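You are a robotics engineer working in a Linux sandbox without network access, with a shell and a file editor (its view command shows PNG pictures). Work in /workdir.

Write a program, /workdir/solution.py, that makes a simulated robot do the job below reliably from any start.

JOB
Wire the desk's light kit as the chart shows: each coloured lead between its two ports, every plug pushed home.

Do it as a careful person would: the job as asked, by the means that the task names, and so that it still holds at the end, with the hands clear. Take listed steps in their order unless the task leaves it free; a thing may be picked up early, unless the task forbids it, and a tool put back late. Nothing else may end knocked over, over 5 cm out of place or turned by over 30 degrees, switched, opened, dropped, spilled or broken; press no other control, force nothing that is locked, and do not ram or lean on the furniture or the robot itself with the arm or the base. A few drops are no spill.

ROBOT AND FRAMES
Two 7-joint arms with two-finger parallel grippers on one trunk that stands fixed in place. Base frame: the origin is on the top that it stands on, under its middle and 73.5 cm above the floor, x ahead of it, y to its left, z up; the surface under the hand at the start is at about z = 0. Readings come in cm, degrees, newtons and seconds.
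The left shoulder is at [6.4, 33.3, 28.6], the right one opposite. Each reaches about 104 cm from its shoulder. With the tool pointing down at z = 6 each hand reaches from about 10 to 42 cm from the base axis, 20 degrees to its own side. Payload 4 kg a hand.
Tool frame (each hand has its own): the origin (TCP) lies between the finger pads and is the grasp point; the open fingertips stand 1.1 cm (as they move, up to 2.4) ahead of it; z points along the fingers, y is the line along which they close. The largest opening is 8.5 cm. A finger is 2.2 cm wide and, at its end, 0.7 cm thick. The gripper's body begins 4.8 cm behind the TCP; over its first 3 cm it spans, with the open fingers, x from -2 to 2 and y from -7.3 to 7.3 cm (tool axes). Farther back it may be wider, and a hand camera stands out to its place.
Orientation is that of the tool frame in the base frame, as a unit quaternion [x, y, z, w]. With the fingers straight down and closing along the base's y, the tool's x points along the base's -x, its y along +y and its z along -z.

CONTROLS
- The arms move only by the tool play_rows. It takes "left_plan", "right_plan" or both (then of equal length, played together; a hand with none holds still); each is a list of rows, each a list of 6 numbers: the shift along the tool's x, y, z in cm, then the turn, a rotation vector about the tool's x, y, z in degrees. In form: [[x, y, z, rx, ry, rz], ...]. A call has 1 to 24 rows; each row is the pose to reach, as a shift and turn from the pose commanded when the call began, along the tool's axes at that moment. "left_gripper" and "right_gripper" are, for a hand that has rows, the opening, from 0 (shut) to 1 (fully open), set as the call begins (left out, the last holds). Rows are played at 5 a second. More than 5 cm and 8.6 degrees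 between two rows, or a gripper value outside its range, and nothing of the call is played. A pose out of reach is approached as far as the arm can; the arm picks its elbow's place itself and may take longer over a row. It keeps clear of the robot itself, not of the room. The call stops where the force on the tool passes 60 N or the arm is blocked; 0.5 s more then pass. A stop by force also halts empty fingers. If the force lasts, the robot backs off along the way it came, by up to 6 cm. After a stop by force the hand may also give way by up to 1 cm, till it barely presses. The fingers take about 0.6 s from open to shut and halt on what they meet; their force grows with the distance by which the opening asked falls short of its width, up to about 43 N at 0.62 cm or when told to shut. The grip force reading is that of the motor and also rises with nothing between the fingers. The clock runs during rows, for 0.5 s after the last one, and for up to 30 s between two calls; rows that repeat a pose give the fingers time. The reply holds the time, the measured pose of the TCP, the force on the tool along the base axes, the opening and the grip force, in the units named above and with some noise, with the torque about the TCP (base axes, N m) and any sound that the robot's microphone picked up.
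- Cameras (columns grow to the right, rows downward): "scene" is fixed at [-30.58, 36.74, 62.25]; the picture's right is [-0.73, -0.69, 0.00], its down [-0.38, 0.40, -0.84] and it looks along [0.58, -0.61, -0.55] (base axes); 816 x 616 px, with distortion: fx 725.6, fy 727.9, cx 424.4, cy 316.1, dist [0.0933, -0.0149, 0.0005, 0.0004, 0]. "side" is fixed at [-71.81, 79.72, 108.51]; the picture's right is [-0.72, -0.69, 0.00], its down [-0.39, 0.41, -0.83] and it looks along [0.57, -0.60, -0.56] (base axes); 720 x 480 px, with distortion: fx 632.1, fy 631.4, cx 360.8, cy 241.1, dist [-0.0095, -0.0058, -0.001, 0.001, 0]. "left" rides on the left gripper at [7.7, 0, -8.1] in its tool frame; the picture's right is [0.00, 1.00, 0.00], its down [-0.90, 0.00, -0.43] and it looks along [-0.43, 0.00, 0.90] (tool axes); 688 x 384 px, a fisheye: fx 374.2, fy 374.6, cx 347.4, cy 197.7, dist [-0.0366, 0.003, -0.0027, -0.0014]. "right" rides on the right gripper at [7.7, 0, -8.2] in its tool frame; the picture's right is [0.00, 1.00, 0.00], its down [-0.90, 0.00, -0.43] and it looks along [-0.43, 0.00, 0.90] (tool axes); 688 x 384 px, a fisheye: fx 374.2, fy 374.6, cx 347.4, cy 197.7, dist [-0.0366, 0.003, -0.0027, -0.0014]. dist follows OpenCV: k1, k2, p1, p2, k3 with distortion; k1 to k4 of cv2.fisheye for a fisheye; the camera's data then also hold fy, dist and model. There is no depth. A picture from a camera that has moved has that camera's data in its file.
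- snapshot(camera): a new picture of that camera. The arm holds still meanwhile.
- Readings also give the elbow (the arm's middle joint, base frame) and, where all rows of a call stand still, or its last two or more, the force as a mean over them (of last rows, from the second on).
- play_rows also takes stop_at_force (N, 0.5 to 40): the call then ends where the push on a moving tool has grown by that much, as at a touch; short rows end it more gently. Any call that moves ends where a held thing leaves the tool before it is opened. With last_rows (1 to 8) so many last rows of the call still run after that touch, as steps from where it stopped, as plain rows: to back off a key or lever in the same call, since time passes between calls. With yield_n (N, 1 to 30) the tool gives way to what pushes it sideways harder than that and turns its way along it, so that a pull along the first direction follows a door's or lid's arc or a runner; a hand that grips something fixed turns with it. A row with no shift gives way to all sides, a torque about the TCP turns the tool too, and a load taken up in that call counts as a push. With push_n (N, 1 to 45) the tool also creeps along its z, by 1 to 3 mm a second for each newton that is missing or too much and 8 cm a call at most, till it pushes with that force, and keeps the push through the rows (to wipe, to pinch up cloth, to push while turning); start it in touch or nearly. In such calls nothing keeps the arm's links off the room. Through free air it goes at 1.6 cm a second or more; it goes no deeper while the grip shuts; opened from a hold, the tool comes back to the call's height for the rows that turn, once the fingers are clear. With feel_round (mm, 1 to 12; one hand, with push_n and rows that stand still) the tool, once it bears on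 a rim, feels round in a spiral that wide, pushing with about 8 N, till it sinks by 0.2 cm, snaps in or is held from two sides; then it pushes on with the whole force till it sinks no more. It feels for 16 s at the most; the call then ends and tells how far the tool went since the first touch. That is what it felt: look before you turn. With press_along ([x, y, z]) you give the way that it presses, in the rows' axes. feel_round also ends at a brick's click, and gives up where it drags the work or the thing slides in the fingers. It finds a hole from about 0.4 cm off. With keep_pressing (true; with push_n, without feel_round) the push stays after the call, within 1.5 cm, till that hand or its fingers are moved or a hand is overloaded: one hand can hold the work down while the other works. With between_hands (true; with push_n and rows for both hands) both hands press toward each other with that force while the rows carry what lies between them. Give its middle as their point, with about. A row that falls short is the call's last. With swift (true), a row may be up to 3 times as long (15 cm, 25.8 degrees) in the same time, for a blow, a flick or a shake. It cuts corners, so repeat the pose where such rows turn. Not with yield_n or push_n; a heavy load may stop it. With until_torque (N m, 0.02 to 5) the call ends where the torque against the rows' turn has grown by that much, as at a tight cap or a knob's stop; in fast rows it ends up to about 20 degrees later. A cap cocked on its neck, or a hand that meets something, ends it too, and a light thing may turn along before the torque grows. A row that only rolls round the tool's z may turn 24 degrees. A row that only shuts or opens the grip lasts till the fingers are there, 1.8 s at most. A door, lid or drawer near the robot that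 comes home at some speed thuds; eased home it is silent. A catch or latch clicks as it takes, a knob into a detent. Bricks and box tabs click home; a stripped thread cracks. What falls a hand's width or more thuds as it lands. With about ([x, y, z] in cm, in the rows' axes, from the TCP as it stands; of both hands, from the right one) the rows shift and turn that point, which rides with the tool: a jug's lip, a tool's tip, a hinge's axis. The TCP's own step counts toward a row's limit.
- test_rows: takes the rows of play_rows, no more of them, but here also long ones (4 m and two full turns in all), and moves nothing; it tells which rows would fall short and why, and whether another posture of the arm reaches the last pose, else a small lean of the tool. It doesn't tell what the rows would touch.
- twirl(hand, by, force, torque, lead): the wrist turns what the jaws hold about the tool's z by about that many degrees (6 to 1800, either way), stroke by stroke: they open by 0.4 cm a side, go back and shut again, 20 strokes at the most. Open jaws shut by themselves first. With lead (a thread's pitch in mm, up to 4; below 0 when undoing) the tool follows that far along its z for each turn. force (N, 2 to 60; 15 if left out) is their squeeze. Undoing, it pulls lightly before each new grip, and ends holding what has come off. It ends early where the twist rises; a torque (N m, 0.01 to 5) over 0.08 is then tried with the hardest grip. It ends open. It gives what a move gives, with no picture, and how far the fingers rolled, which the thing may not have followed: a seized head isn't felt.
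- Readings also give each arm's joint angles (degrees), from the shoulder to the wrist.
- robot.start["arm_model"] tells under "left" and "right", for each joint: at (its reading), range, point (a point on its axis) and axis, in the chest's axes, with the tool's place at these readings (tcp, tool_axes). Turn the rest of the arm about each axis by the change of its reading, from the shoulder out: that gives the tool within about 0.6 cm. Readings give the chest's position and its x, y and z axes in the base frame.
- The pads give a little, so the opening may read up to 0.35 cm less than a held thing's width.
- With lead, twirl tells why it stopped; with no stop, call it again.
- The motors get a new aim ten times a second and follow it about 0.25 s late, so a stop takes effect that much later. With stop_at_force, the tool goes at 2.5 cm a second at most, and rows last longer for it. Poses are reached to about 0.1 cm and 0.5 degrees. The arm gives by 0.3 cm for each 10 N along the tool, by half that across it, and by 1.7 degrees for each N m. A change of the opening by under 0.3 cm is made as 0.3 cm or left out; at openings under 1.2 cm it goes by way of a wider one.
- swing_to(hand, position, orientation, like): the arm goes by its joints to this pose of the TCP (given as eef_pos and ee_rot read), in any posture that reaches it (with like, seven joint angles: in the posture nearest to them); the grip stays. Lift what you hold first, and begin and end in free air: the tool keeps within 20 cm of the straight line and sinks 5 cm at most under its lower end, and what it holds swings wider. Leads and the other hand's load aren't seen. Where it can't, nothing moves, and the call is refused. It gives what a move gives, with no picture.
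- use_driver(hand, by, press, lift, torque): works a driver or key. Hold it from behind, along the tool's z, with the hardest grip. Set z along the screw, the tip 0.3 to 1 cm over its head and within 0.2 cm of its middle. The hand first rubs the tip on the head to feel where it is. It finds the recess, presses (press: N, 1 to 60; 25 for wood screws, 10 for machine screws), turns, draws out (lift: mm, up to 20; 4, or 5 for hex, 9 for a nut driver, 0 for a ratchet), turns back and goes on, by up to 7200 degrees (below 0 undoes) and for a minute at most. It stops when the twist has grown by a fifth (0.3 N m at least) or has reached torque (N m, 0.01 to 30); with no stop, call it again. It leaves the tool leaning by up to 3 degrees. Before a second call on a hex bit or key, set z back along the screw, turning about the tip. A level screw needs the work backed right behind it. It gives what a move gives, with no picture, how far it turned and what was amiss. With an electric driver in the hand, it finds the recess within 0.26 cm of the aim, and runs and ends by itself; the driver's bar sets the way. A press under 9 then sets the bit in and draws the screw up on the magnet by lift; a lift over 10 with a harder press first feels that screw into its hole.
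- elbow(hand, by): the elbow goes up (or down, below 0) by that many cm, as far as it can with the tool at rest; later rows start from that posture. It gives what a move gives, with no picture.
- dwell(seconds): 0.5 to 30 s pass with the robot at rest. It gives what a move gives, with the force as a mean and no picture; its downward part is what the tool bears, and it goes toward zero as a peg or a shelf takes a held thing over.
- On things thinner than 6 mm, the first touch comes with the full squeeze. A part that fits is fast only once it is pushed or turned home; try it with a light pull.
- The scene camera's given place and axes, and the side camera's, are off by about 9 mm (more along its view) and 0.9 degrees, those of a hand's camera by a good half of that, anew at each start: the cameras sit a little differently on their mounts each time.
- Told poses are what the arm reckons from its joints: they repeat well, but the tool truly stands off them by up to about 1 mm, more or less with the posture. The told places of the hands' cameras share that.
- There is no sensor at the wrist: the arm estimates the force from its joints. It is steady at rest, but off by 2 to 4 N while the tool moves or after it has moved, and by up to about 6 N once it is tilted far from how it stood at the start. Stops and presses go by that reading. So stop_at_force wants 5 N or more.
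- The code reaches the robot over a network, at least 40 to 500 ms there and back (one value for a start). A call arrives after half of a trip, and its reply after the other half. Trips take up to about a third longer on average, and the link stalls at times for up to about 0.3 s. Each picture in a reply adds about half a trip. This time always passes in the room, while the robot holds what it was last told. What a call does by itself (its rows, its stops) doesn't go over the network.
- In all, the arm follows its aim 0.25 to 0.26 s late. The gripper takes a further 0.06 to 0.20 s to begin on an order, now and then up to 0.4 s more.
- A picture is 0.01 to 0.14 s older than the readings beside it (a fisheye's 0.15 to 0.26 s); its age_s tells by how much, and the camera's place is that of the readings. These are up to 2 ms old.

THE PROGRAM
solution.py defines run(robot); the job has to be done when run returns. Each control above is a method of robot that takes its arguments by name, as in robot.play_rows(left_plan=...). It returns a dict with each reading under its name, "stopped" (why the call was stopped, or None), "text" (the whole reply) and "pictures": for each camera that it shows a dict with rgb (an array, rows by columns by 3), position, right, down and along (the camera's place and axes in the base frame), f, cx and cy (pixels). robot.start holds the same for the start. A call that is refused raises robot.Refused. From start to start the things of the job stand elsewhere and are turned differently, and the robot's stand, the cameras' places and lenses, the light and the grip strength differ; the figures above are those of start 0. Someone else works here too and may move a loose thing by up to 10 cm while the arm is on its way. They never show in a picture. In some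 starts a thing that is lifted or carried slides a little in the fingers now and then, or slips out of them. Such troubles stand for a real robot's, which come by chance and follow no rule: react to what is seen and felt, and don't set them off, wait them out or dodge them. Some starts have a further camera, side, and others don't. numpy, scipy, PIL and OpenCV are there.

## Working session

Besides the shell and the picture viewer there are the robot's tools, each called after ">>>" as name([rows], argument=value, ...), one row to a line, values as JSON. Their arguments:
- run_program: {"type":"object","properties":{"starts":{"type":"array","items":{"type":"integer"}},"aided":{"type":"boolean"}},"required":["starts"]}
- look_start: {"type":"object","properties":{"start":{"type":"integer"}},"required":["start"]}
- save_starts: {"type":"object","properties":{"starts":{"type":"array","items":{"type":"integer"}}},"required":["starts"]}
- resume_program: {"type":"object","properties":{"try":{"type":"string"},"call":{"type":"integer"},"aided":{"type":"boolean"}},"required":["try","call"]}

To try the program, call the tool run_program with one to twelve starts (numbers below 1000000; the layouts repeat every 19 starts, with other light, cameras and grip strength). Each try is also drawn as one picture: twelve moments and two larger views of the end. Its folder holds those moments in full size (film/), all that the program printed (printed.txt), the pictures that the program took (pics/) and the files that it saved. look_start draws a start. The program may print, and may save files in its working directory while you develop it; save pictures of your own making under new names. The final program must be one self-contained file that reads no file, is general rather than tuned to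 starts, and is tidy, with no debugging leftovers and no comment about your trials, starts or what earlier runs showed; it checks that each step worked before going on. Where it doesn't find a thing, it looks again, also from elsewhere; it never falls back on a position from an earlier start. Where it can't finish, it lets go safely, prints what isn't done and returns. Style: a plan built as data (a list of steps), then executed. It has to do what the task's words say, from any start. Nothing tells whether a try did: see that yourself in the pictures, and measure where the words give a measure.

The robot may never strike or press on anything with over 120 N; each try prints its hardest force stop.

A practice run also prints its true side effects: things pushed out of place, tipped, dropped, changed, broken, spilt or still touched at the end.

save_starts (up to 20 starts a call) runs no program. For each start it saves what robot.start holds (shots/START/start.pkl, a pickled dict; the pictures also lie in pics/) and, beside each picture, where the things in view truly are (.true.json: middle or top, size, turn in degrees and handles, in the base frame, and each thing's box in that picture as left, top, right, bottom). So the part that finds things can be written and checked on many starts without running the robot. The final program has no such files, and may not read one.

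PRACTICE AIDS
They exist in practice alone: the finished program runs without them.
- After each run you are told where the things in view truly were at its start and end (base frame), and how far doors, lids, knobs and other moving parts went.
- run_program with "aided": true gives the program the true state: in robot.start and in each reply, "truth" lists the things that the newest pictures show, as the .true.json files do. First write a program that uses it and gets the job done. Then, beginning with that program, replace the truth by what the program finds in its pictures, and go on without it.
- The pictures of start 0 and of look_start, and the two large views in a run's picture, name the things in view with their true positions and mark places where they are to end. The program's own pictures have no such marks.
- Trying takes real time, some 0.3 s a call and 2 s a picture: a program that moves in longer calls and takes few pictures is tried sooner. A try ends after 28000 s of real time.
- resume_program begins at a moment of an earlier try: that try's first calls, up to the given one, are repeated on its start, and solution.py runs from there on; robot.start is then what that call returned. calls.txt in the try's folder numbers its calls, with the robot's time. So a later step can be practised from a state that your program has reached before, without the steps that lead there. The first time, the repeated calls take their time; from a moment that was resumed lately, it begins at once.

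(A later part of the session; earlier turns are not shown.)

>>> run_program(starts=[0], aided=true)

```text
start 0: the program ran to its end; ended at 30 s after 27 calls; force stops 0; side effects: none; picture: runs/003_start0/film.png
truly, at the start (base frame, cm): black lead middle [15.4, -0.6, 0.3]; black plug middle [17.2, 11.8, 0.6], turned -13.0 degrees; black plug middle [19.2, -12.5, 0.6], turned -158.0 degrees; red lead middle [21.1, 1.2, 0.3]; red plug middle [23.9, 13.4, 0.7], turned -17.0 degrees; red plug middle [23.9, -11.0, 0.7], turned -163.0 degrees; yellow lead middle [18.2, -31.8, 0.3]; yellow plug middle [20.0, -19.5, 0.7], turned -12.0 degrees; yellow plug middle [22.0, -43.8, 0.7], turned -158.0 degrees; blue lead middle [26.5, -16.4, 0.3]; blue plug middle [29.9, -4.3, 0.7], turned -20.0 degrees; blue plug middle [28.7, -28.7, 0.7], turned -166.0 degrees; amber bulb middle [41.5, -56.3, 4.7], turned -90.0 degrees; white bulb middle [33.5, -56.3, 4.7], turned -90.0 degrees; amber bulb middle [25.5, -56.3, 4.7], turned -90.0 degrees; end cap middle [42.5, -62.8, 1.4], turned -90.0 degrees
truly, at the end (base frame, cm): black lead middle [15.4, -0.6, 0.3]; black plug middle [17.2, 11.8, 0.6], turned -13.0 degrees; black plug middle [19.2, -12.5, 0.6], turned -158.0 degrees; red lead middle [21.1, 1.2, 0.3]; red plug middle [23.9, 13.4, 0.7], turned -17.0 degrees; red plug middle [23.9, -11.0, 0.7], turned -163.0 degrees; yellow lead middle [18.2, -31.8, 0.3]; yellow plug middle [20.0, -19.5, 0.7], turned -12.0 degrees; yellow plug middle [22.0, -43.8, 0.7], turned -158.0 degrees; blue lead middle [26.5, -16.4, 0.3]; blue plug middle [29.9, -4.3, 0.7], turned -20.0 degrees; blue plug middle [28.7, -28.7, 0.7], turned -166.0 degrees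; castor socket middle [28.4, 20.0, 2.0], turned -90.0 degrees; castor socket middle [28.4, 24.4, 2.0], turned -90.0 degrees; castor socket middle [33.0, 20.0, 2.0], turned -90.0 degrees; socket holder middle [33.0, 22.2, 1.0], turned -90.0 degrees
base axes)', 'left hand would fall short': 'row 1, 2 (row 1: joint 4 at its end (1 is at the shoulder); short by 47.8 cm and 0.0 degrees; no clear posture reaches the last pose from here; it does with the tool turned by [-7.0, -29.0, 0.0] degrees about the base axes)', 'truth': [{'name': 'black lead', 'centre': [15.4, -0.6, 0.3], 'corners': [[16.7, 9.6, 0.6], [18.3, -10.4, 0.6], [18.3, -10.4, 0.6], [16.7, 9.6, 0.6]], 'top_z': 0.6}, {'name': 'black plug', 'centre': [17.2, 11.8, 0.6], 'size': [1.7, 1.2, 4.8], 'yaw': -13.0, 'tilt': 90, 'foot_top_z': [0.0, 1.2]}, {'name': 'black plug', 'centre': [19.2, -12.5, 0.6], 'size': [1.7, 1.2, 4.8], 'yaw': -158.0, 'tilt': 90, 'foot_top_z': [0.0, 1.2]}, {'name': 'red lead', 'centre': [21.1, 1.2, 0.3], 'corners': [[23.2, 11.3, 0.7], [23.2, -8.9, 0.7], [23.2, -8.9, 0.7], [23.2, 11.3, 0.7]], 'top_z': 0.7}, {'name': 'red plug', 'centre': [23.9, 13.4, 0.7], 'size': [1.4, 1.4, 4.8], 'yaw': -17.0, 'tilt': 90, 'foot_top_z': [0.0, 1.4]}, {'name': 'red plug', 'centre': [23.9, -11.0, 0.7], 'size': [1.4, 1.4, 4.8], 'yaw': -163.0, 'tilt': 90, 'foot_top_z': [0.0, 1.4]}, {'name': 'yellow lead', 'centre': [18.2, -31.8, 0.3], 'corners': [[19.5, -21.6, 0.7], [21.2, -41.7, 0.7], [21.2, -41.7, 0.7], [19.5, -21.6, 0.7]], 'top_z': 0.7}, {'name': 'yellow plug', 'centre': [20.0, -19.5, 0.7], 'size': [1.4, 1.4, 4.8], 'yaw': -12.0, 'tilt': 90, 'foot_top_z': [0.0, 1.4]}, {'name': 'yellow plug', 'centre': [22.0, -43.8, 0.7], 'size': [1.4, 1.4, 4.8], 'yaw': -158.0, 'tilt': 90, 'foot_top_z': [0.0, 1.4]}, {'name': 'blue lead',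 'centre': [26.5, -16.4, 0.3], 'corners': [[28.1, -26.5, 0.7], [28.1, -26.5, 0.7], [29.1, -6.4, 0.7], [29.1, -6.4, 0.7]], 'top_z': 0.7}, {'name': 'blue plug', 'centre': [29.9, -4.3, 0.7], 'size': [1.4, 1.4, 4.8], 'yaw': -20.0, 'tilt': 90, 'foot_top_z': [0.0, 1.4]}, {'name': 'blue plug', 'centre': [28.7, -28.7, 0.7], 'size': [1.4, 1.4, 4.8], 'yaw': -166.0, 'tilt': 90, 'foot_top_z': [0.0, 1.4]}, {'name': 'castor socket', 'centre': [28.4, 20.0, 2.0], 'size': [2.2, 2.2, 2.9], 'yaw': -90.0, 'tilt': 0, 'foot_top_z': [0.5, 3.4]}, {'name': 'castor socket', 'centre': [28.4, 24.4, 2.0], 'size': [2.2, 2.2, 2.9], 'yaw': -90.0, 'tilt': 0, 'foot_top_z': [0.5, 3.4]}, {'name': 'castor socket', 'centre': [33.0, 20.0, 2.0], 'size': [2.2, 2.2, 2.9], 'yaw': -90.0, 'tilt': 0, 'foot_top_z': [0.5, 3.4]}, {'name': 'socket holder', 'centre': [33.0, 22.2, 1.0], 'size': [7.4, 12.2, 2.0], 'yaw': -90.0, 'tilt': 0, 'foot_top_z': [0.0, 2.0]}], 'pictures': {}}
```

```bash
cd /workdir; ls -R runs/003_start0 | head -120; cut -c1-420 runs/003_start0/printed.txt | grep -v "^truth" | head -90; cat runs/003_start0/calls.txt | cut -c1-200 | head
```

```text
runs/003_start0:
calls.txt
film
film.png
pics
printed.txt
solution.py

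runs/003_start0/film:
00_0s.png
01_5s.png
02_5s.png
03_11s.png
04_11s.png
05_17s.png
06_17s.png
07_23s.png
08_23s.png
09_28s.png
10_28s.png
11_30s.png

runs/003_start0/pics:
000_left.json
000_left.png
000_right.json
000_right.png
000_scene.json
000_scene.png
000_side.json
000_side.png
002_left.json
002_left.png
004_right.json
004_right.png
008_left.json
008_left.png
011_left.json
011_left.png
013_left.json
013_left.png
015_left.json
015_left.png
018_left.json
018_left.png
020_left.json
020_left.png
022_left.json
022_left.png
026_left.json
026_left.png
029_left.json
029_left.png
031_left.json
031_left.png
/workdir/runs/003_start0 ['.link', 'solution.py', 'printed.txt', 'pics'] 3.13.15 (main, Aug  5 2026, 12:25:43) [GCC 15.3.0] ['Refused', '_answer', '_n', 'start']
left [30, 5, 34] [29.94, 5.1, 33.95] [0.0, 1.0, 0.0, 0.001] None [] 2.1 1.924675703048706
clock: 2.1
left_eef_pos: [29.94, 5.1, 33.95]
left_ee_rot: [0.0, 1.0, 0.0, 0.001]
left_ft_force: [0.4, -0.9, 0.3]
left_wrist_torque: [-0.05, 0.08, 0.06]
left_width: 8.51
left_gripper_force: 0.0
left_joint angles: [54.9, 7.7, 6.6, 92.1, -0.9, 80.1, 131.9]
left_elbow: [9.7, 28.59, 70.3]
right_eef_pos: [44.61, -50.69, 32.42]
right_ee_rot: [-0.001, 1.0, 0.0, 0.0]
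right_ft_force: [-0.3, 0.4, -0.8]
right_wrist_torque: [-0.04, -0.03, 0.0]
right_width: 8.51
right_gripper_force: 0.1
right_joint angles: [2.0, 17.5, 37.1, 85.5, -10.6, 80.6, -144.4]
right_elbow: [18.99, -33.2, 68.6]
left joints allow a turn about the tool's z of: [40.0, -310.0]
chest position: [0.01, -0.02, 28.57]
chest axes: [[1.0, 0.0, 0.0], [0.0, 1.0, 0.0], [0.0, 0.0, 1.0]]
dict_keys(['stopped', 'text', 'clock', 'left_eef_pos', 'left_ee_rot', 'left_ft_force', 'left_wrist_torque', 'left_width', 'left_gripper_force', 'left_joint angles', 'left_elbow', 'right_eef_pos', 'right_ee_rot', 'right_ft_force', 'right_wrist_torque', 'right_width', 'right_gripper_force', 'right_joint angles', 'right_elbow', "left joints allow a turn about the tool's z of", 'chest position', 'chest axes', 'truth', 'p
snap 2.215664863586426 ['left']
taken
{'position': array([22.29,  5.06, 42.2 ]), 'right': array([-0.0018,  1.    ,  0.0015]), 'down': array([0.9029, 0.001 , 0.43  ]), 'along': array([ 0.43  ,  0.0022, -0.9029]), 'f': 374.2, 'cx': 347.4, 'cy': 197.7, 'fy': 374.6, 'dist': array([-0.0366,  0.003 , -0.0027, -0.0014]), 'model': 'fisheye', 'age_s': 0.189}
right [32, -35, 34] [32.02, -34.99, 34.04] [0.0, 1.0, -0.001, 0.001] None [] 5.0 2.7431955337524414
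snap 1.825103759765625 ['right']
right [32, -45, 34] [31.95, -45.03, 33.96] [0.0, 1.0, 0.001, 0.0] None [] 7.0 2.4054603576660156
left [28, 8, 14] [28.04, 7.98, 13.98] [-0.001, 1.0, -0.001, 0.001] None [] 9.2 2.3462765216827393
snap 2.143467903137207 ['left']
left [28, 12, 7] [27.98, 11.98, 7.01] [-0.001, 1.0, -0.002, 0.001] None [] 10.9 1.4697301387786865
snap 3.2802014350891113 ['left']
left [28, 2, 7] [27.96, 1.98, 6.93] [0.004, 1.0, 0.003, -0.002] None [] 13.0 1.7429304122924805
snap 2.039318084716797 ['left']
left [28, -8, 7] [28.0, -8.01, 7.0] [-0.001, 1.0, 0.0, 0.002] None [] 14.9 1.7658424377441406
snap 2.1156351566314697 ['left']
left [28, -8, 7] [28.04, -8.02, 7.09] [0.001, 0.992, -0.001, 0.128] None [] 16.6 1.4915289878845215
snap 2.7426350116729736 ['left']
left [28, -20, 7] [28.02, -19.99, 6.99] [-0.001, 0.991, 0.0, 0.131] None [] 18.6 1.5933163166046143
snap 1.9619934558868408 ['left']
left [26, -30, 7] [26.03, -30.03, 6.93] [-0.001, 0.991, 0.0, 0.131] None [] 20.5 1.6035666465759277
snap 1.9116401672363281 ['left']
left [24, -20, 15] [23.96, -19.91, 15.02] [0.003, 1.0, -0.001, 0.004] None [] 22.7 1.7707099914550781
left [23.9, 13.4, 12] [23.74, 13.45, 12.12] [-0.598, 0.801, 0.002, -0.006] None [] 25.9 4.038524389266968
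snap 2.1662914752960205 ['left']
left [23.9, 13.4, 4] [23.93, 13.4, 4.0] [-0.593, 0.805, 0.001, 0.003] None [] 27.8 1.4506309032440186
snap 2.8671891689300537 ['left']
left [17.2, 11.8, 4] [17.2, 11.82, 3.95] [-0.623, 0.782, 0.001, 0.001] None [] 29.5 1.403104543685913
snap 1.9631061553955078 ['left']
{'stopped': None, 'text': 'left hand would fall short: row 1, 2 (row 1: joint 4 at its end (1 is at the shoulder); short by 47.8 cm and 0.0 degrees; no clear posture reaches the last pose from here; it does with the tool turned by [-7.0, -29.0, 0.0] degrees about the base axes)', 'left hand would fall short': 'row 1, 2 (row 1: joint 4 at its end (1 is at the shoulder); short by 47.8 cm and 0.0 degrees; no clear postu
1 2.1 s play_rows
2 2.3 s snapshot
3 5.0 s play_rows
4 5.2 s snapshot
5 7.0 s play_rows
6 9.2 s play_rows
7 9.4 s snapshot
8 10.9 s play_rows
9 11.2 s snapshot
10 13.0 s play_rows
```

View /workdir/runs/003_start0/film.png

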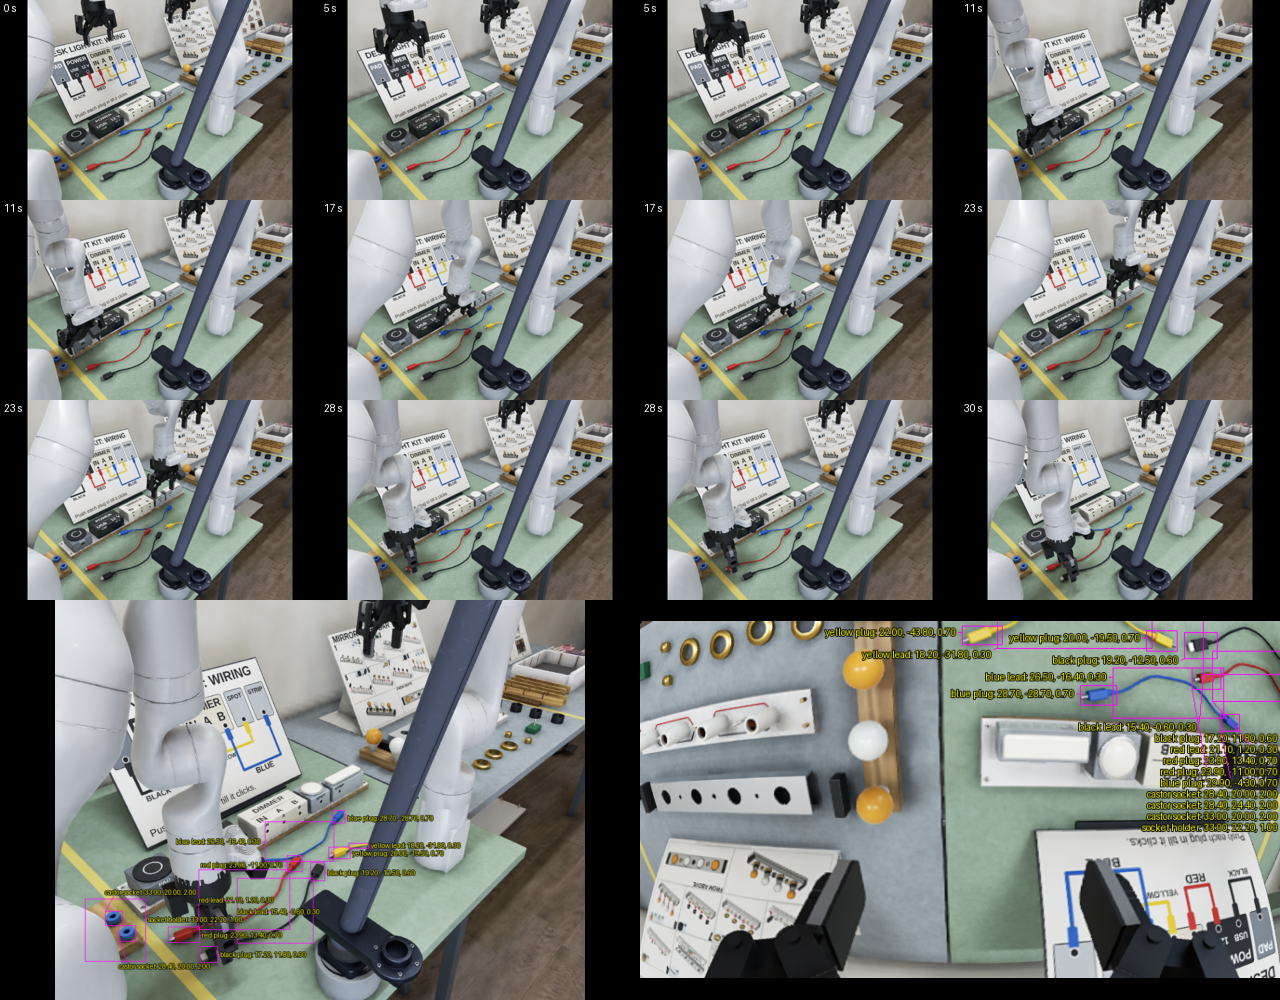

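```bash
cd /workdir; cat > mo.py <<'E'
import sys,cv2,numpy as np,os
# mo.py out cols scale files...
out,cols,sc=sys.argv[1],int(sys.argv[2]),float(sys.argv[3])
ims=[]
for f in sys.argv[4:]:
    im=cv2.imread(f); im=cv2.resize(im,None,fx=sc,fy=sc,interpolation=cv2.INTER_CUBIC if sc>1 else cv2.INTER_AREA)
    cv2.putText(im,os.path.basename(f)[:-4],(5,18),0,.55,(255,0,255),2); ims.append(im)
h=max(i.shape[0] for i in ims);w=max(i.shape[1] for i in ims)
ims=[np.pad(i,((0,h-i.shape[0]),(0,w-i.shape[1]),(0,0))) for i in ims]
while len(ims)%cols: ims.append(ims[0]*0)
cv2.imwrite(out,np.vstack([np.hstack(ims[k:k+cols]) for k in range(0,len(ims),cols)]))
E
P=runs/003_start0/pics; python3 mo.py v/a.png 2 1.25 $P/002_left.png $P/004_right.png $P/008_left.png $P/011_left.png $P/013_left.png $P/015_left.png;  python3 mo.py v/b.png 2 1.25 $P/018_left.png $P/020_left.png $P/022_left.png $P/026_left.png $P/029_left.png $P/031_left.png
```

```text
(no output)
```

View /workdir/v/a.png

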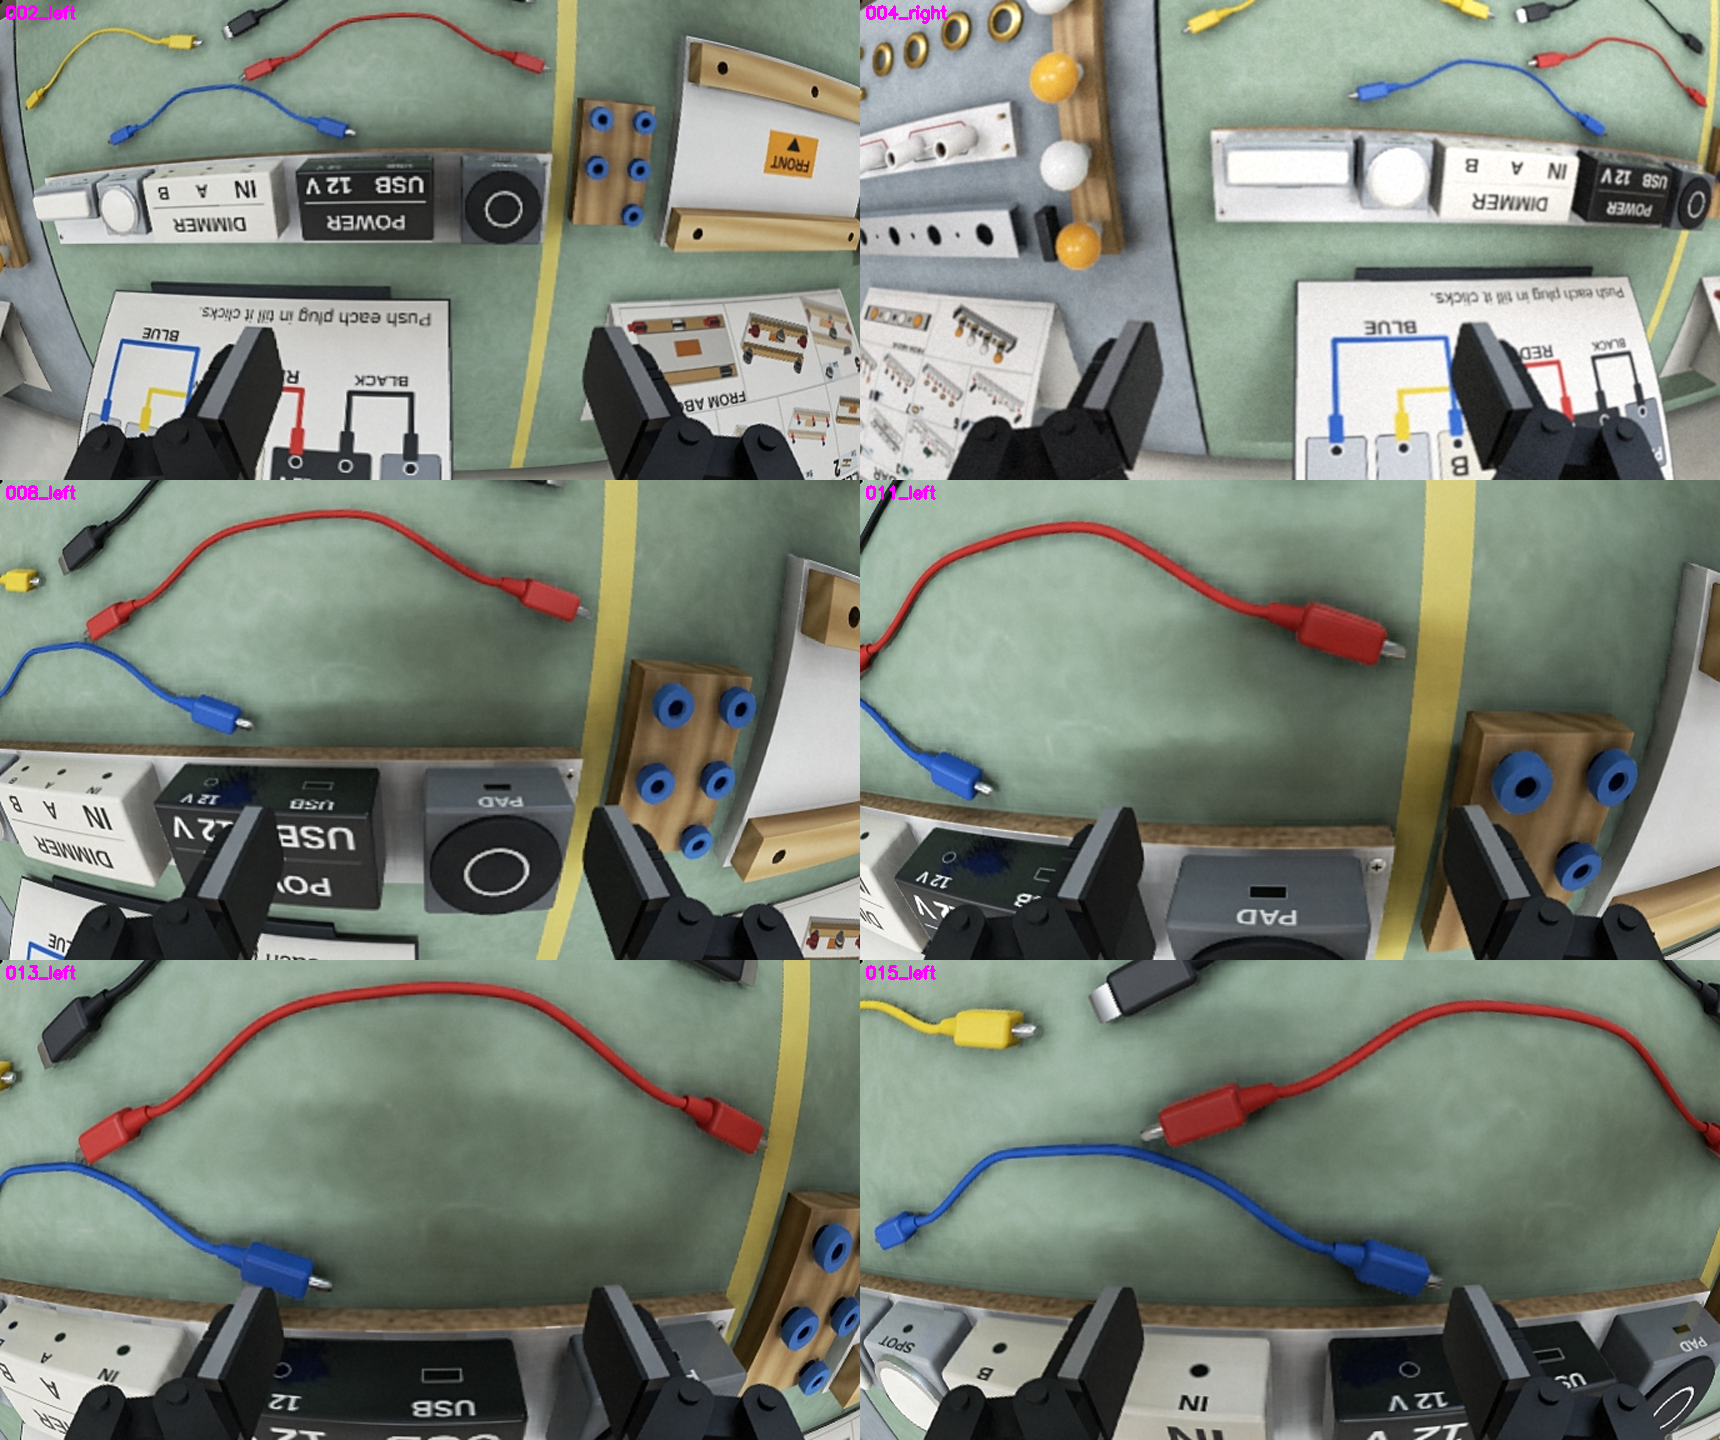

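View /workdir/v/b.png

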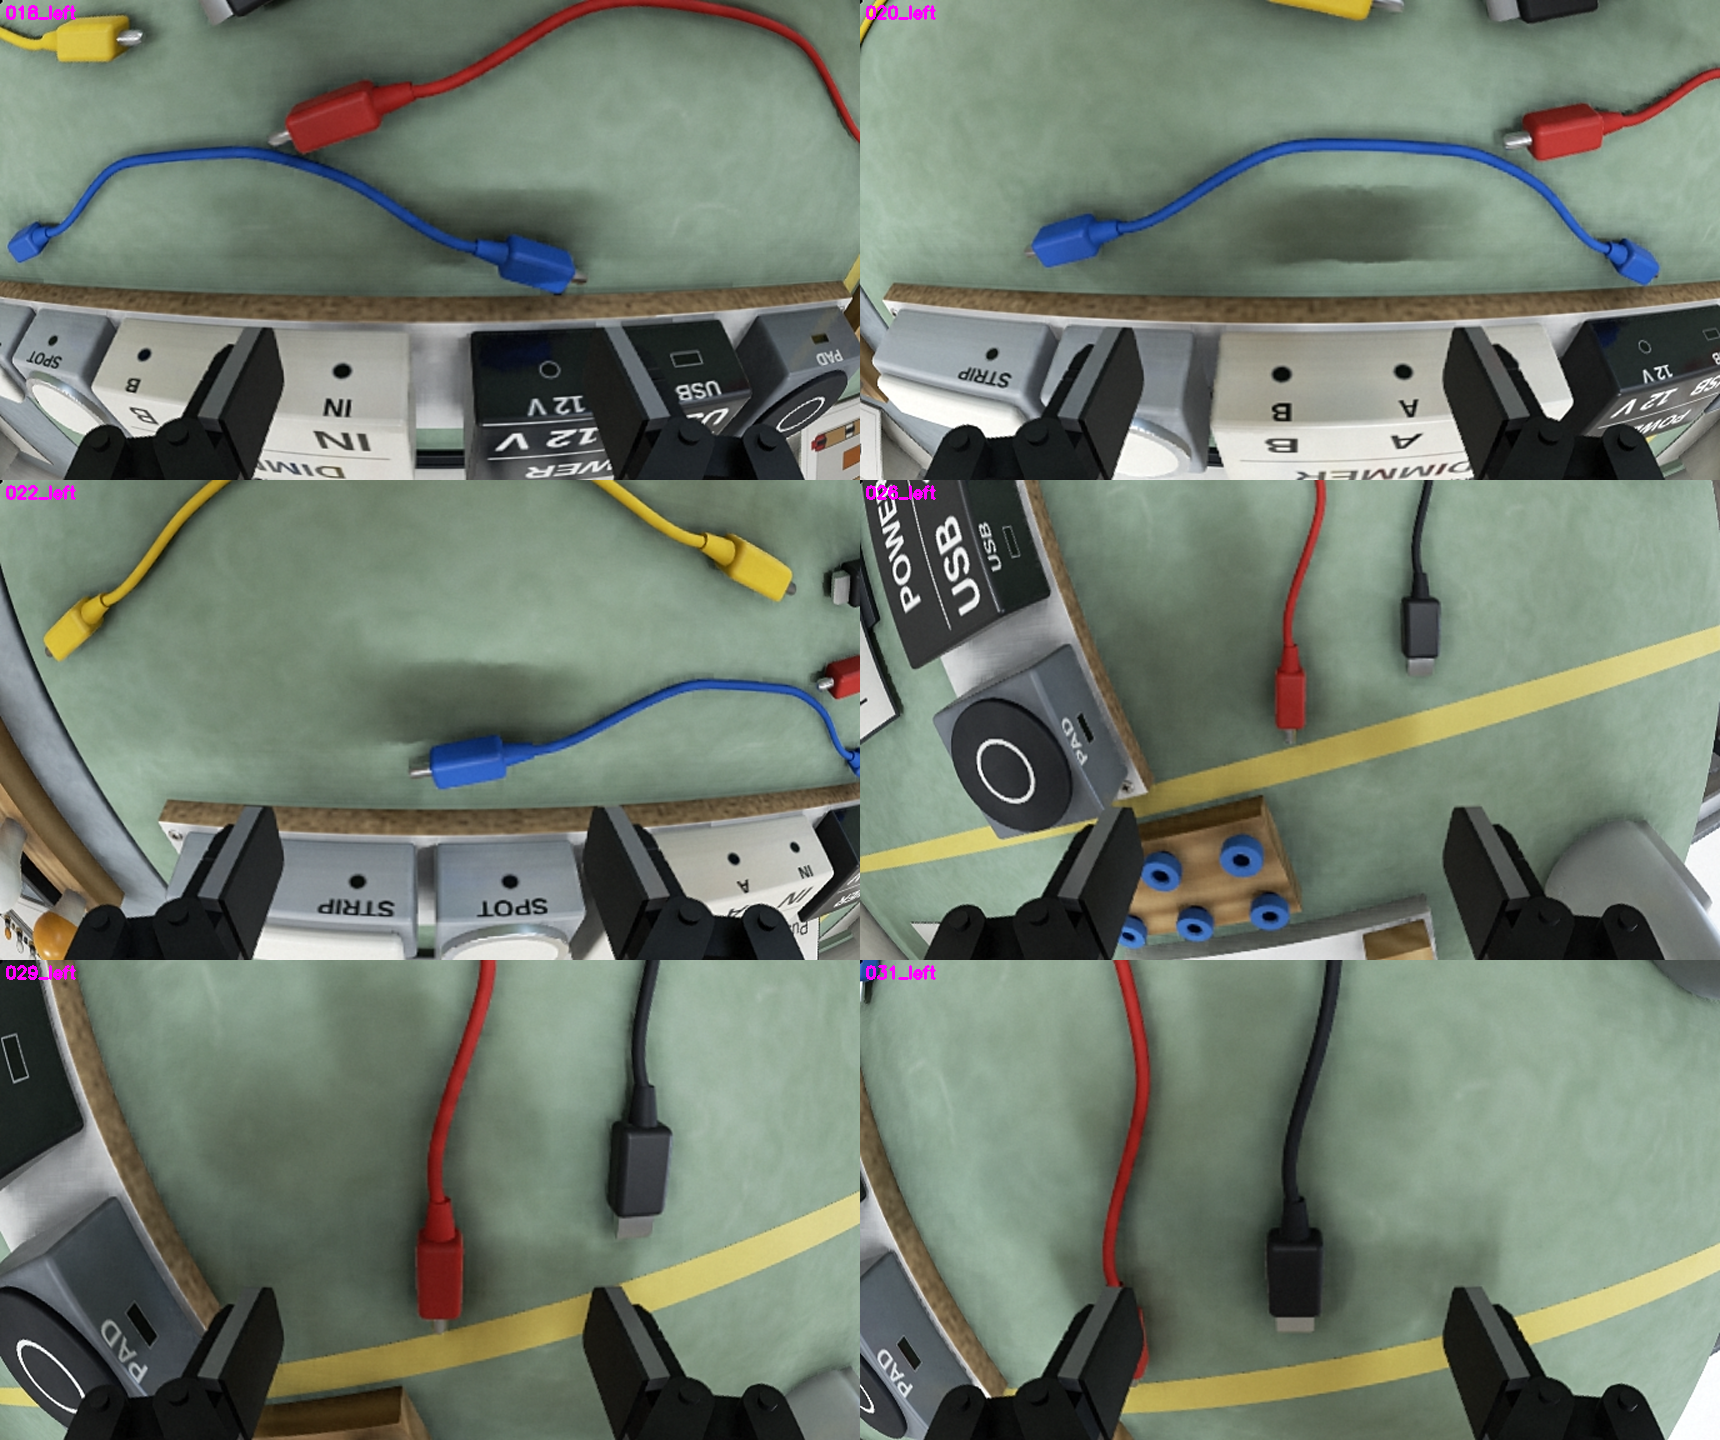

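```bash
cd /workdir; cat > camlib.py <<'E'
import numpy as np, json, cv2
from scipy.spatial.transform import Rotation as Rot
def load(f):
    d=json.load(open(f[:-4]+'.json')); d['rgb']=cv2.imread(f)[:,:,::-1].copy()
    return d
class Cam:
    def __init__(s,d,corr=None):
        s.d=d; s.rgb=d['rgb']
        R=np.array([d['right'],d['down'],d['along']],float).T
        u,_,v=np.linalg.svd(R); s.R0=u@v; s.p0=np.array(d['position'],float)
        s.set(np.zeros(6) if corr is None else corr)
    def set(s,c):
        s.p=s.p0+s.R0@c[:3]; s.R=s.R0@Rot.from_rotvec(c[3:],degrees=True).as_matrix()
    def proj(s,P):
        d=s.d; q=(np.asarray(P,float)-s.p)@s.R; k=d['dist']
        if d['model']=='fisheye':
            r=np.hypot(q[...,0],q[...,1]); t=np.arctan2(r,q[...,2]); t2=t*t
            g=t*(1+t2*(k[0]+t2*(k[1]+t2*(k[2]+t2*k[3]))))/np.maximum(r,1e-9)
            x,y=q[...,0]*g,q[...,1]*g
        else:
            a,b=q[...,0]/q[...,2],q[...,1]/q[...,2]; r2=a*a+b*b; g=1+r2*(k[0]+r2*(k[1]+r2*k[4]))
            x=a*g+2*k[2]*a*b+k[3]*(r2+2*a*a); y=b*g+k[2]*(r2+2*b*b)+2*k[3]*a*b
        return np.stack([d['cx']+d['f']*x,d['cy']+d['fy']*y],-1)
    def ray(s,uv):
        d=s.d;uv=np.asarray(uv,float);k=d['dist']
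        x=(uv[...,0]-d['cx'])/d['f'];y=(uv[...,1]-d['cy'])/d['fy'];r=np.hypot(x,y);t=r.copy()
        for _ in range(12):
            t2=t*t;t=r/(1+t2*(k[0]+t2*(k[1]+t2*(k[2]+t2*k[3]))))
        g=np.sin(t)/np.maximum(r,1e-9)
        return np.stack([x*g,y*g,np.cos(t)],-1)@s.R.T
    def patch(s,o,a,b,na,nb):
        P=np.asarray(o)+np.arange(na)[None,:,None]*np.asarray(a)+np.arange(nb)[:,None,None]*np.asarray(b)
        uv=s.proj(P).astype(np.float32)
        return cv2.remap(s.rgb,uv[...,0],uv[...,1],cv2.INTER_CUBIC)
E
cat > ba0.py <<'E'
from camlib import *
from scipy.optimize import least_squares
P='runs/003_start0/pics/'
names=['PAD','USB','12V','IN','A','B','SPOT','STRIP']
man={'008':{'PAD':(497,787-480),'USB':(318,786-480),'12V':(212,782-480),'IN':(108,776-480),'A':(61,772-480)},
'011':{'PAD':(1268-860,891-480),'12V':(949-860,857-480)},
'013':{'USB':(442,1375-960),'12V':(284,1369-960),'IN':(123,1350-960),'A':(60,1337-960),'B':(13,1325-960)},
'015':{'PAD':(1681-860,1330-960),'USB':(1549-860,1354-960),'12V':(1409-860,1369-960),'IN':(1199-860,1370-960),'B':(999-860,1347-960),'SPOT':(908-860,1329-960)},
'018':{'PAD':(820,339),'USB':(686,358),'12V':(550,369),'IN':(342,371),'B':(145,354),'SPOT':(53,341)},
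'020':{'12V':(1645-860,346),'A':(1403-860,372),'B':(1282-860,374),'STRIP':(992-860,354)},
'022':{'STRIP':(357,881-480),'SPOT':(510,882-480),'A':(734,859-480),'IN':(795,847-480)},
'026':{'PAD':(1085-860,727-480),'USB':(1011-860,541-480)},
'029':{'PAD':(143,1324-960),'USB':(14,1057-960)},'031':{'PAD':(909-860,1352-960)}}
cams={k:Cam(load(P+k+'_left.png')) for k in man}
X0=np.array([[33.5,y,3] for y in [13,3,-3,-10,-14,-19,-26,-32]],float)
def res(x):
    r=[]
    for k,o in man.items():
        cams[k].set(x[:6])
        for n,uv in o.items():
            r+=list(cams[k].proj(x[6:].reshape(-1,3)[names.index(n)])-((np.array(uv)+.5)/1.25-.5))
    return np.r_[r,x[:3]/.5,x[3:6]/.5]
s=least_squares(res,np.r_[np.zeros(6),X0.ravel()])
print(s.x[:6].round(3));print(s.x[6:].reshape(-1,3).round(2));print(s.fun.round(1))
print(np.sqrt(np.diag(np.linalg.inv(s.jac.T@s.jac)))[:9].round(3))
np.save('v/ba0.npy',s.x)
E
python3 ba0.py
```

```text
[ 0.008 -0.021 -0.395  0.003  0.03  -0.034]
[[ 32.35  11.07   3.66]
 [ 32.37   2.33   3.66]
 [ 32.42  -3.65   3.61]
 [ 32.42 -11.38   3.66]
 [ 32.43 -15.9    3.67]
 [ 32.45 -20.38   3.63]
 [ 32.54 -26.91   3.66]
 [ 32.58 -33.08   3.61]]
[ 0.3 -0.1  0.4 -0.4  0.5 -0.2 -0.6 -0.4  0.4 -0.1 -0.   0.3  1.1 -0.4
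 -0.1 -0.  -1.7  0.5  0.1  0.  -0.5  0.  -0.  -0.3 -0.2 -0.5 -1.   0.7
  0.7 -0.2  0.6  0.1  1.   0.1  0.3 -0.  -0.2 -0.5  0.9  0.1  0.1 -0.1
 -0.2  0.1 -0.9  0.4 -0.4  0.4 -0.3  0.3  0.3  0.2 -0.1 -0.2 -0.   0.2
  0.  -0.2 -0.  -0.3 -0.4 -0.2 -0.4 -0.   0.7  0.3  0.3  0.4 -1.4 -0.5
 -0.  -0.4  0.5  0.8  0.  -0.  -0.8  0.   0.1 -0.1]
[0.051 0.093 0.123 0.185 0.112 0.084 0.054 0.053 0.146]
```

```bash
cd /workdir; cat > t1.py <<'E'
from camlib import *
P='runs/003_start0/pics/';c=np.load('v/ba0.npy')[:6]
out=[]
for k,cen,yaw,zs in [('029',(23.9,13.4),73,(1.4,.7)),('011',(23.9,13.4),73,(1.4,.7)),('031',(17.2,11.8),77,(1.2,.6)),('022',(28.7,-28.7),-76,(1.4,.7))]:
    cam=Cam(load(P+k+'_left.png'),c);row=[]
    for z in zs:
        a=np.array([np.cos(np.radians(yaw)),np.sin(np.radians(yaw)),0]);b=np.array([a[1],-a[0],0]);s=.01
        im=cam.patch(np.r_[cen,z]-4*a-1.4*b,a*s,b*s,800,280)[:,:,::-1].copy()
        for i in range(0,800,50): cv2.line(im,(i,0),(i,15 if i%100 else 280),(255,255,255),1)
        for j in (70,140,210): cv2.line(im,(0,j),(60,j),(255,255,255),1);cv2.line(im,(740,j),(800,j),(255,255,255),1)
        row.append(im)
    out.append(np.hstack(row))
cv2.imwrite('v/a.png',np.vstack(out))
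E
python3 t1.py
```

```text
(no output)
```

View /workdir/v/a.png

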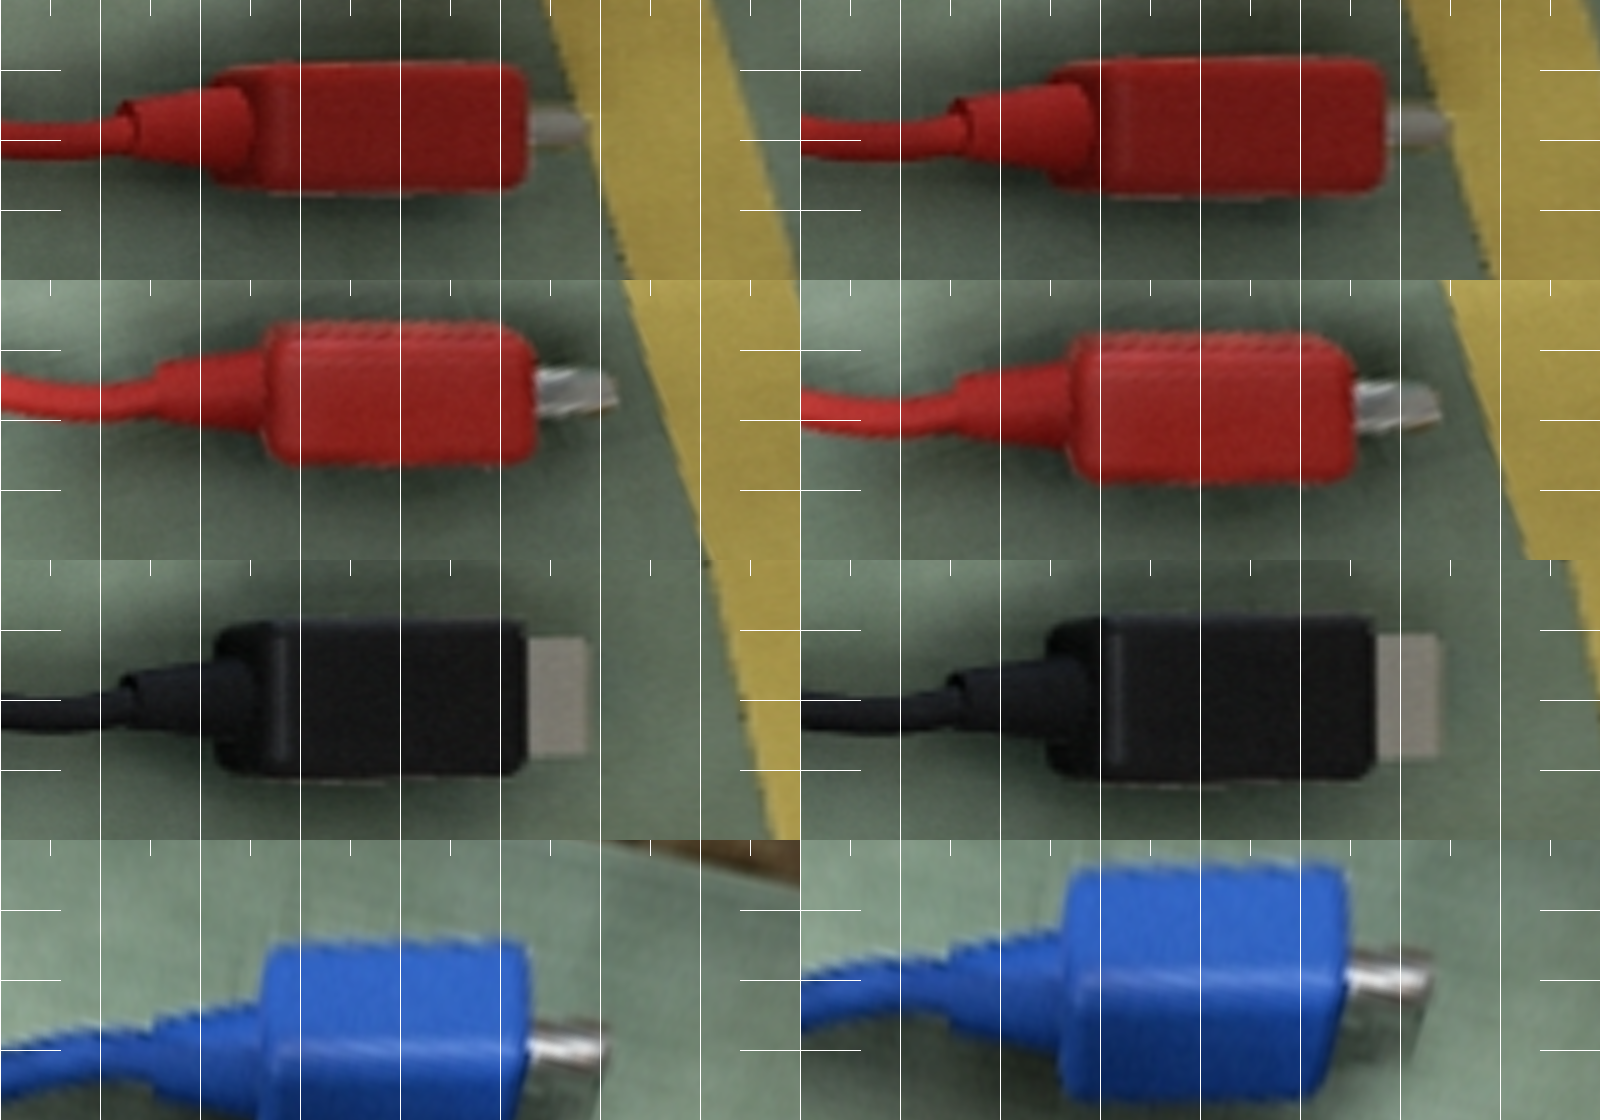

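```bash
cd /workdir; cat > solution.py <<'E'
import numpy as np, pickle, os, sys, time
from scipy.spatial.transform import Rotation as Rot
def pose(r,h): return np.array(r[h+'_eef_pos'],float), Rot.from_quat(r[h+'_ee_rot']).as_matrix()
def down(yaw=0,pitch=0):
    R0=np.diag([-1.,1,-1])
    return Rot.from_euler('z',yaw,degrees=True).as_matrix()@Rot.from_euler('y',-pitch,degrees=True).as_matrix()@R0
PORT=dict(PAD=[32.35,11.07,3.65],USB=[32.37,2.33,3.65],V=[32.42,-3.65,3.65],IN=[32.42,-11.38,3.65],A=[32.43,-15.9,3.65],B=[32.45,-20.38,3.65],SPOT=[32.54,-26.91,3.65],STRIP=[32.58,-33.08,3.65])
def run(robot):
    st={'r':robot.start}
    def show(tag,h,r):
        st['r']=r
        extra={k:v for k,v in r.items() if k not in robot.start and 'allow' not in k}
        print(tag,h,r['clock'],r[h+'_eef_pos'],r[h+'_ee_rot'],'F',r[h+'_ft_force'],'T',r[h+'_wrist_torque'],'w',r[h+'_width'],r[h+'_gripper_force'],r[h+'_joint angles'],r['stopped'],extra,flush=True)
    def go(h,p,R,grip=None,step=3,hold=0,**k):
        p0,R0=pose(st['r'],h)
        d=R0.T@(np.array(p)-p0); w=Rot.from_matrix(R0.T@R).as_rotvec(degrees=True)
        n=min(24-hold,int(max(np.linalg.norm(d)/step,np.linalg.norm(w)/7,0))+1)
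        rows=[list(np.r_[d,w]*(i+1)/n) for i in range(n)]
        rows+=[rows[-1]]*hold
        a={h+'_plan':rows}
        if grip is not None:a[h+'_gripper']=grip
        r=robot.play_rows(**a,**k);show('go %s'%np.round(p,2),h,r)
        return r
    def snap(c):
        r=robot.snapshot(camera=c)
        print('snap',c,[(t['name'],t['centre'],t['yaw'],t['tilt'],t['foot_top_z']) for t in r.get('truth',[]) if 'plug' in t['name']]);return r
    def plug(h,c,yaw,port,off=(0,0),back=.3):
        u=np.array([np.cos(np.radians(yaw)),np.sin(np.radians(yaw)),0]);c=np.array(c,float)
        g=c-u*back;g[2]=2.55
        go(h,g+[0,0,10],down(yaw),grip=.4,hold=1)
        go(h,g+[0,0,2.5],down(yaw),hold=1);snap(h)
        go(h,g,down(yaw),step=1,hold=1);snap(h)
        go(h,g,down(yaw),grip=0,hold=2);snap(h)
        t=np.array(PORT[port])+[-2.4-back,off[0],2.55-c[2]+off[1]]
        go(h,[g[0],g[1],t[2]+1],down(yaw));snap(h)
        go(h,t-[2,0,0],down(0),hold=1);snap(h);snap('scene')
        go(h,t-[.4,0,0],down(0),hold=3);snap(h)
        go(h,t+[1.0,0,0],down(0),step=.1,stop_at_force=6);snap(h)
        r=robot.play_rows(**{h+'_plan':[[0]*6]*5},push_n=25,feel_round=4,press_along=[-1,0,0]);show('feel',h,r);print(r['text']);snap(h)
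        p,R=pose(r,h)
        r=robot.play_rows(**{h+'_plan':[[0]*6]*3,h+'_gripper':.32});show('open',h,r);snap(h)
        go(h,p+[0,0,4],R);snap(h)
        go(h,[18,p[1],22],down(0));snap(h);return snap('scene')
    go('right',[32,-55,34],down())
    go('left',[28,5,30],down())
    r=plug('left',[23.9,13.4,.7],73,'V')
    r=plug('left',[17.2,11.8,.6],77,'PAD',off=(.15,.1))
E
```

```text
(no output)
```

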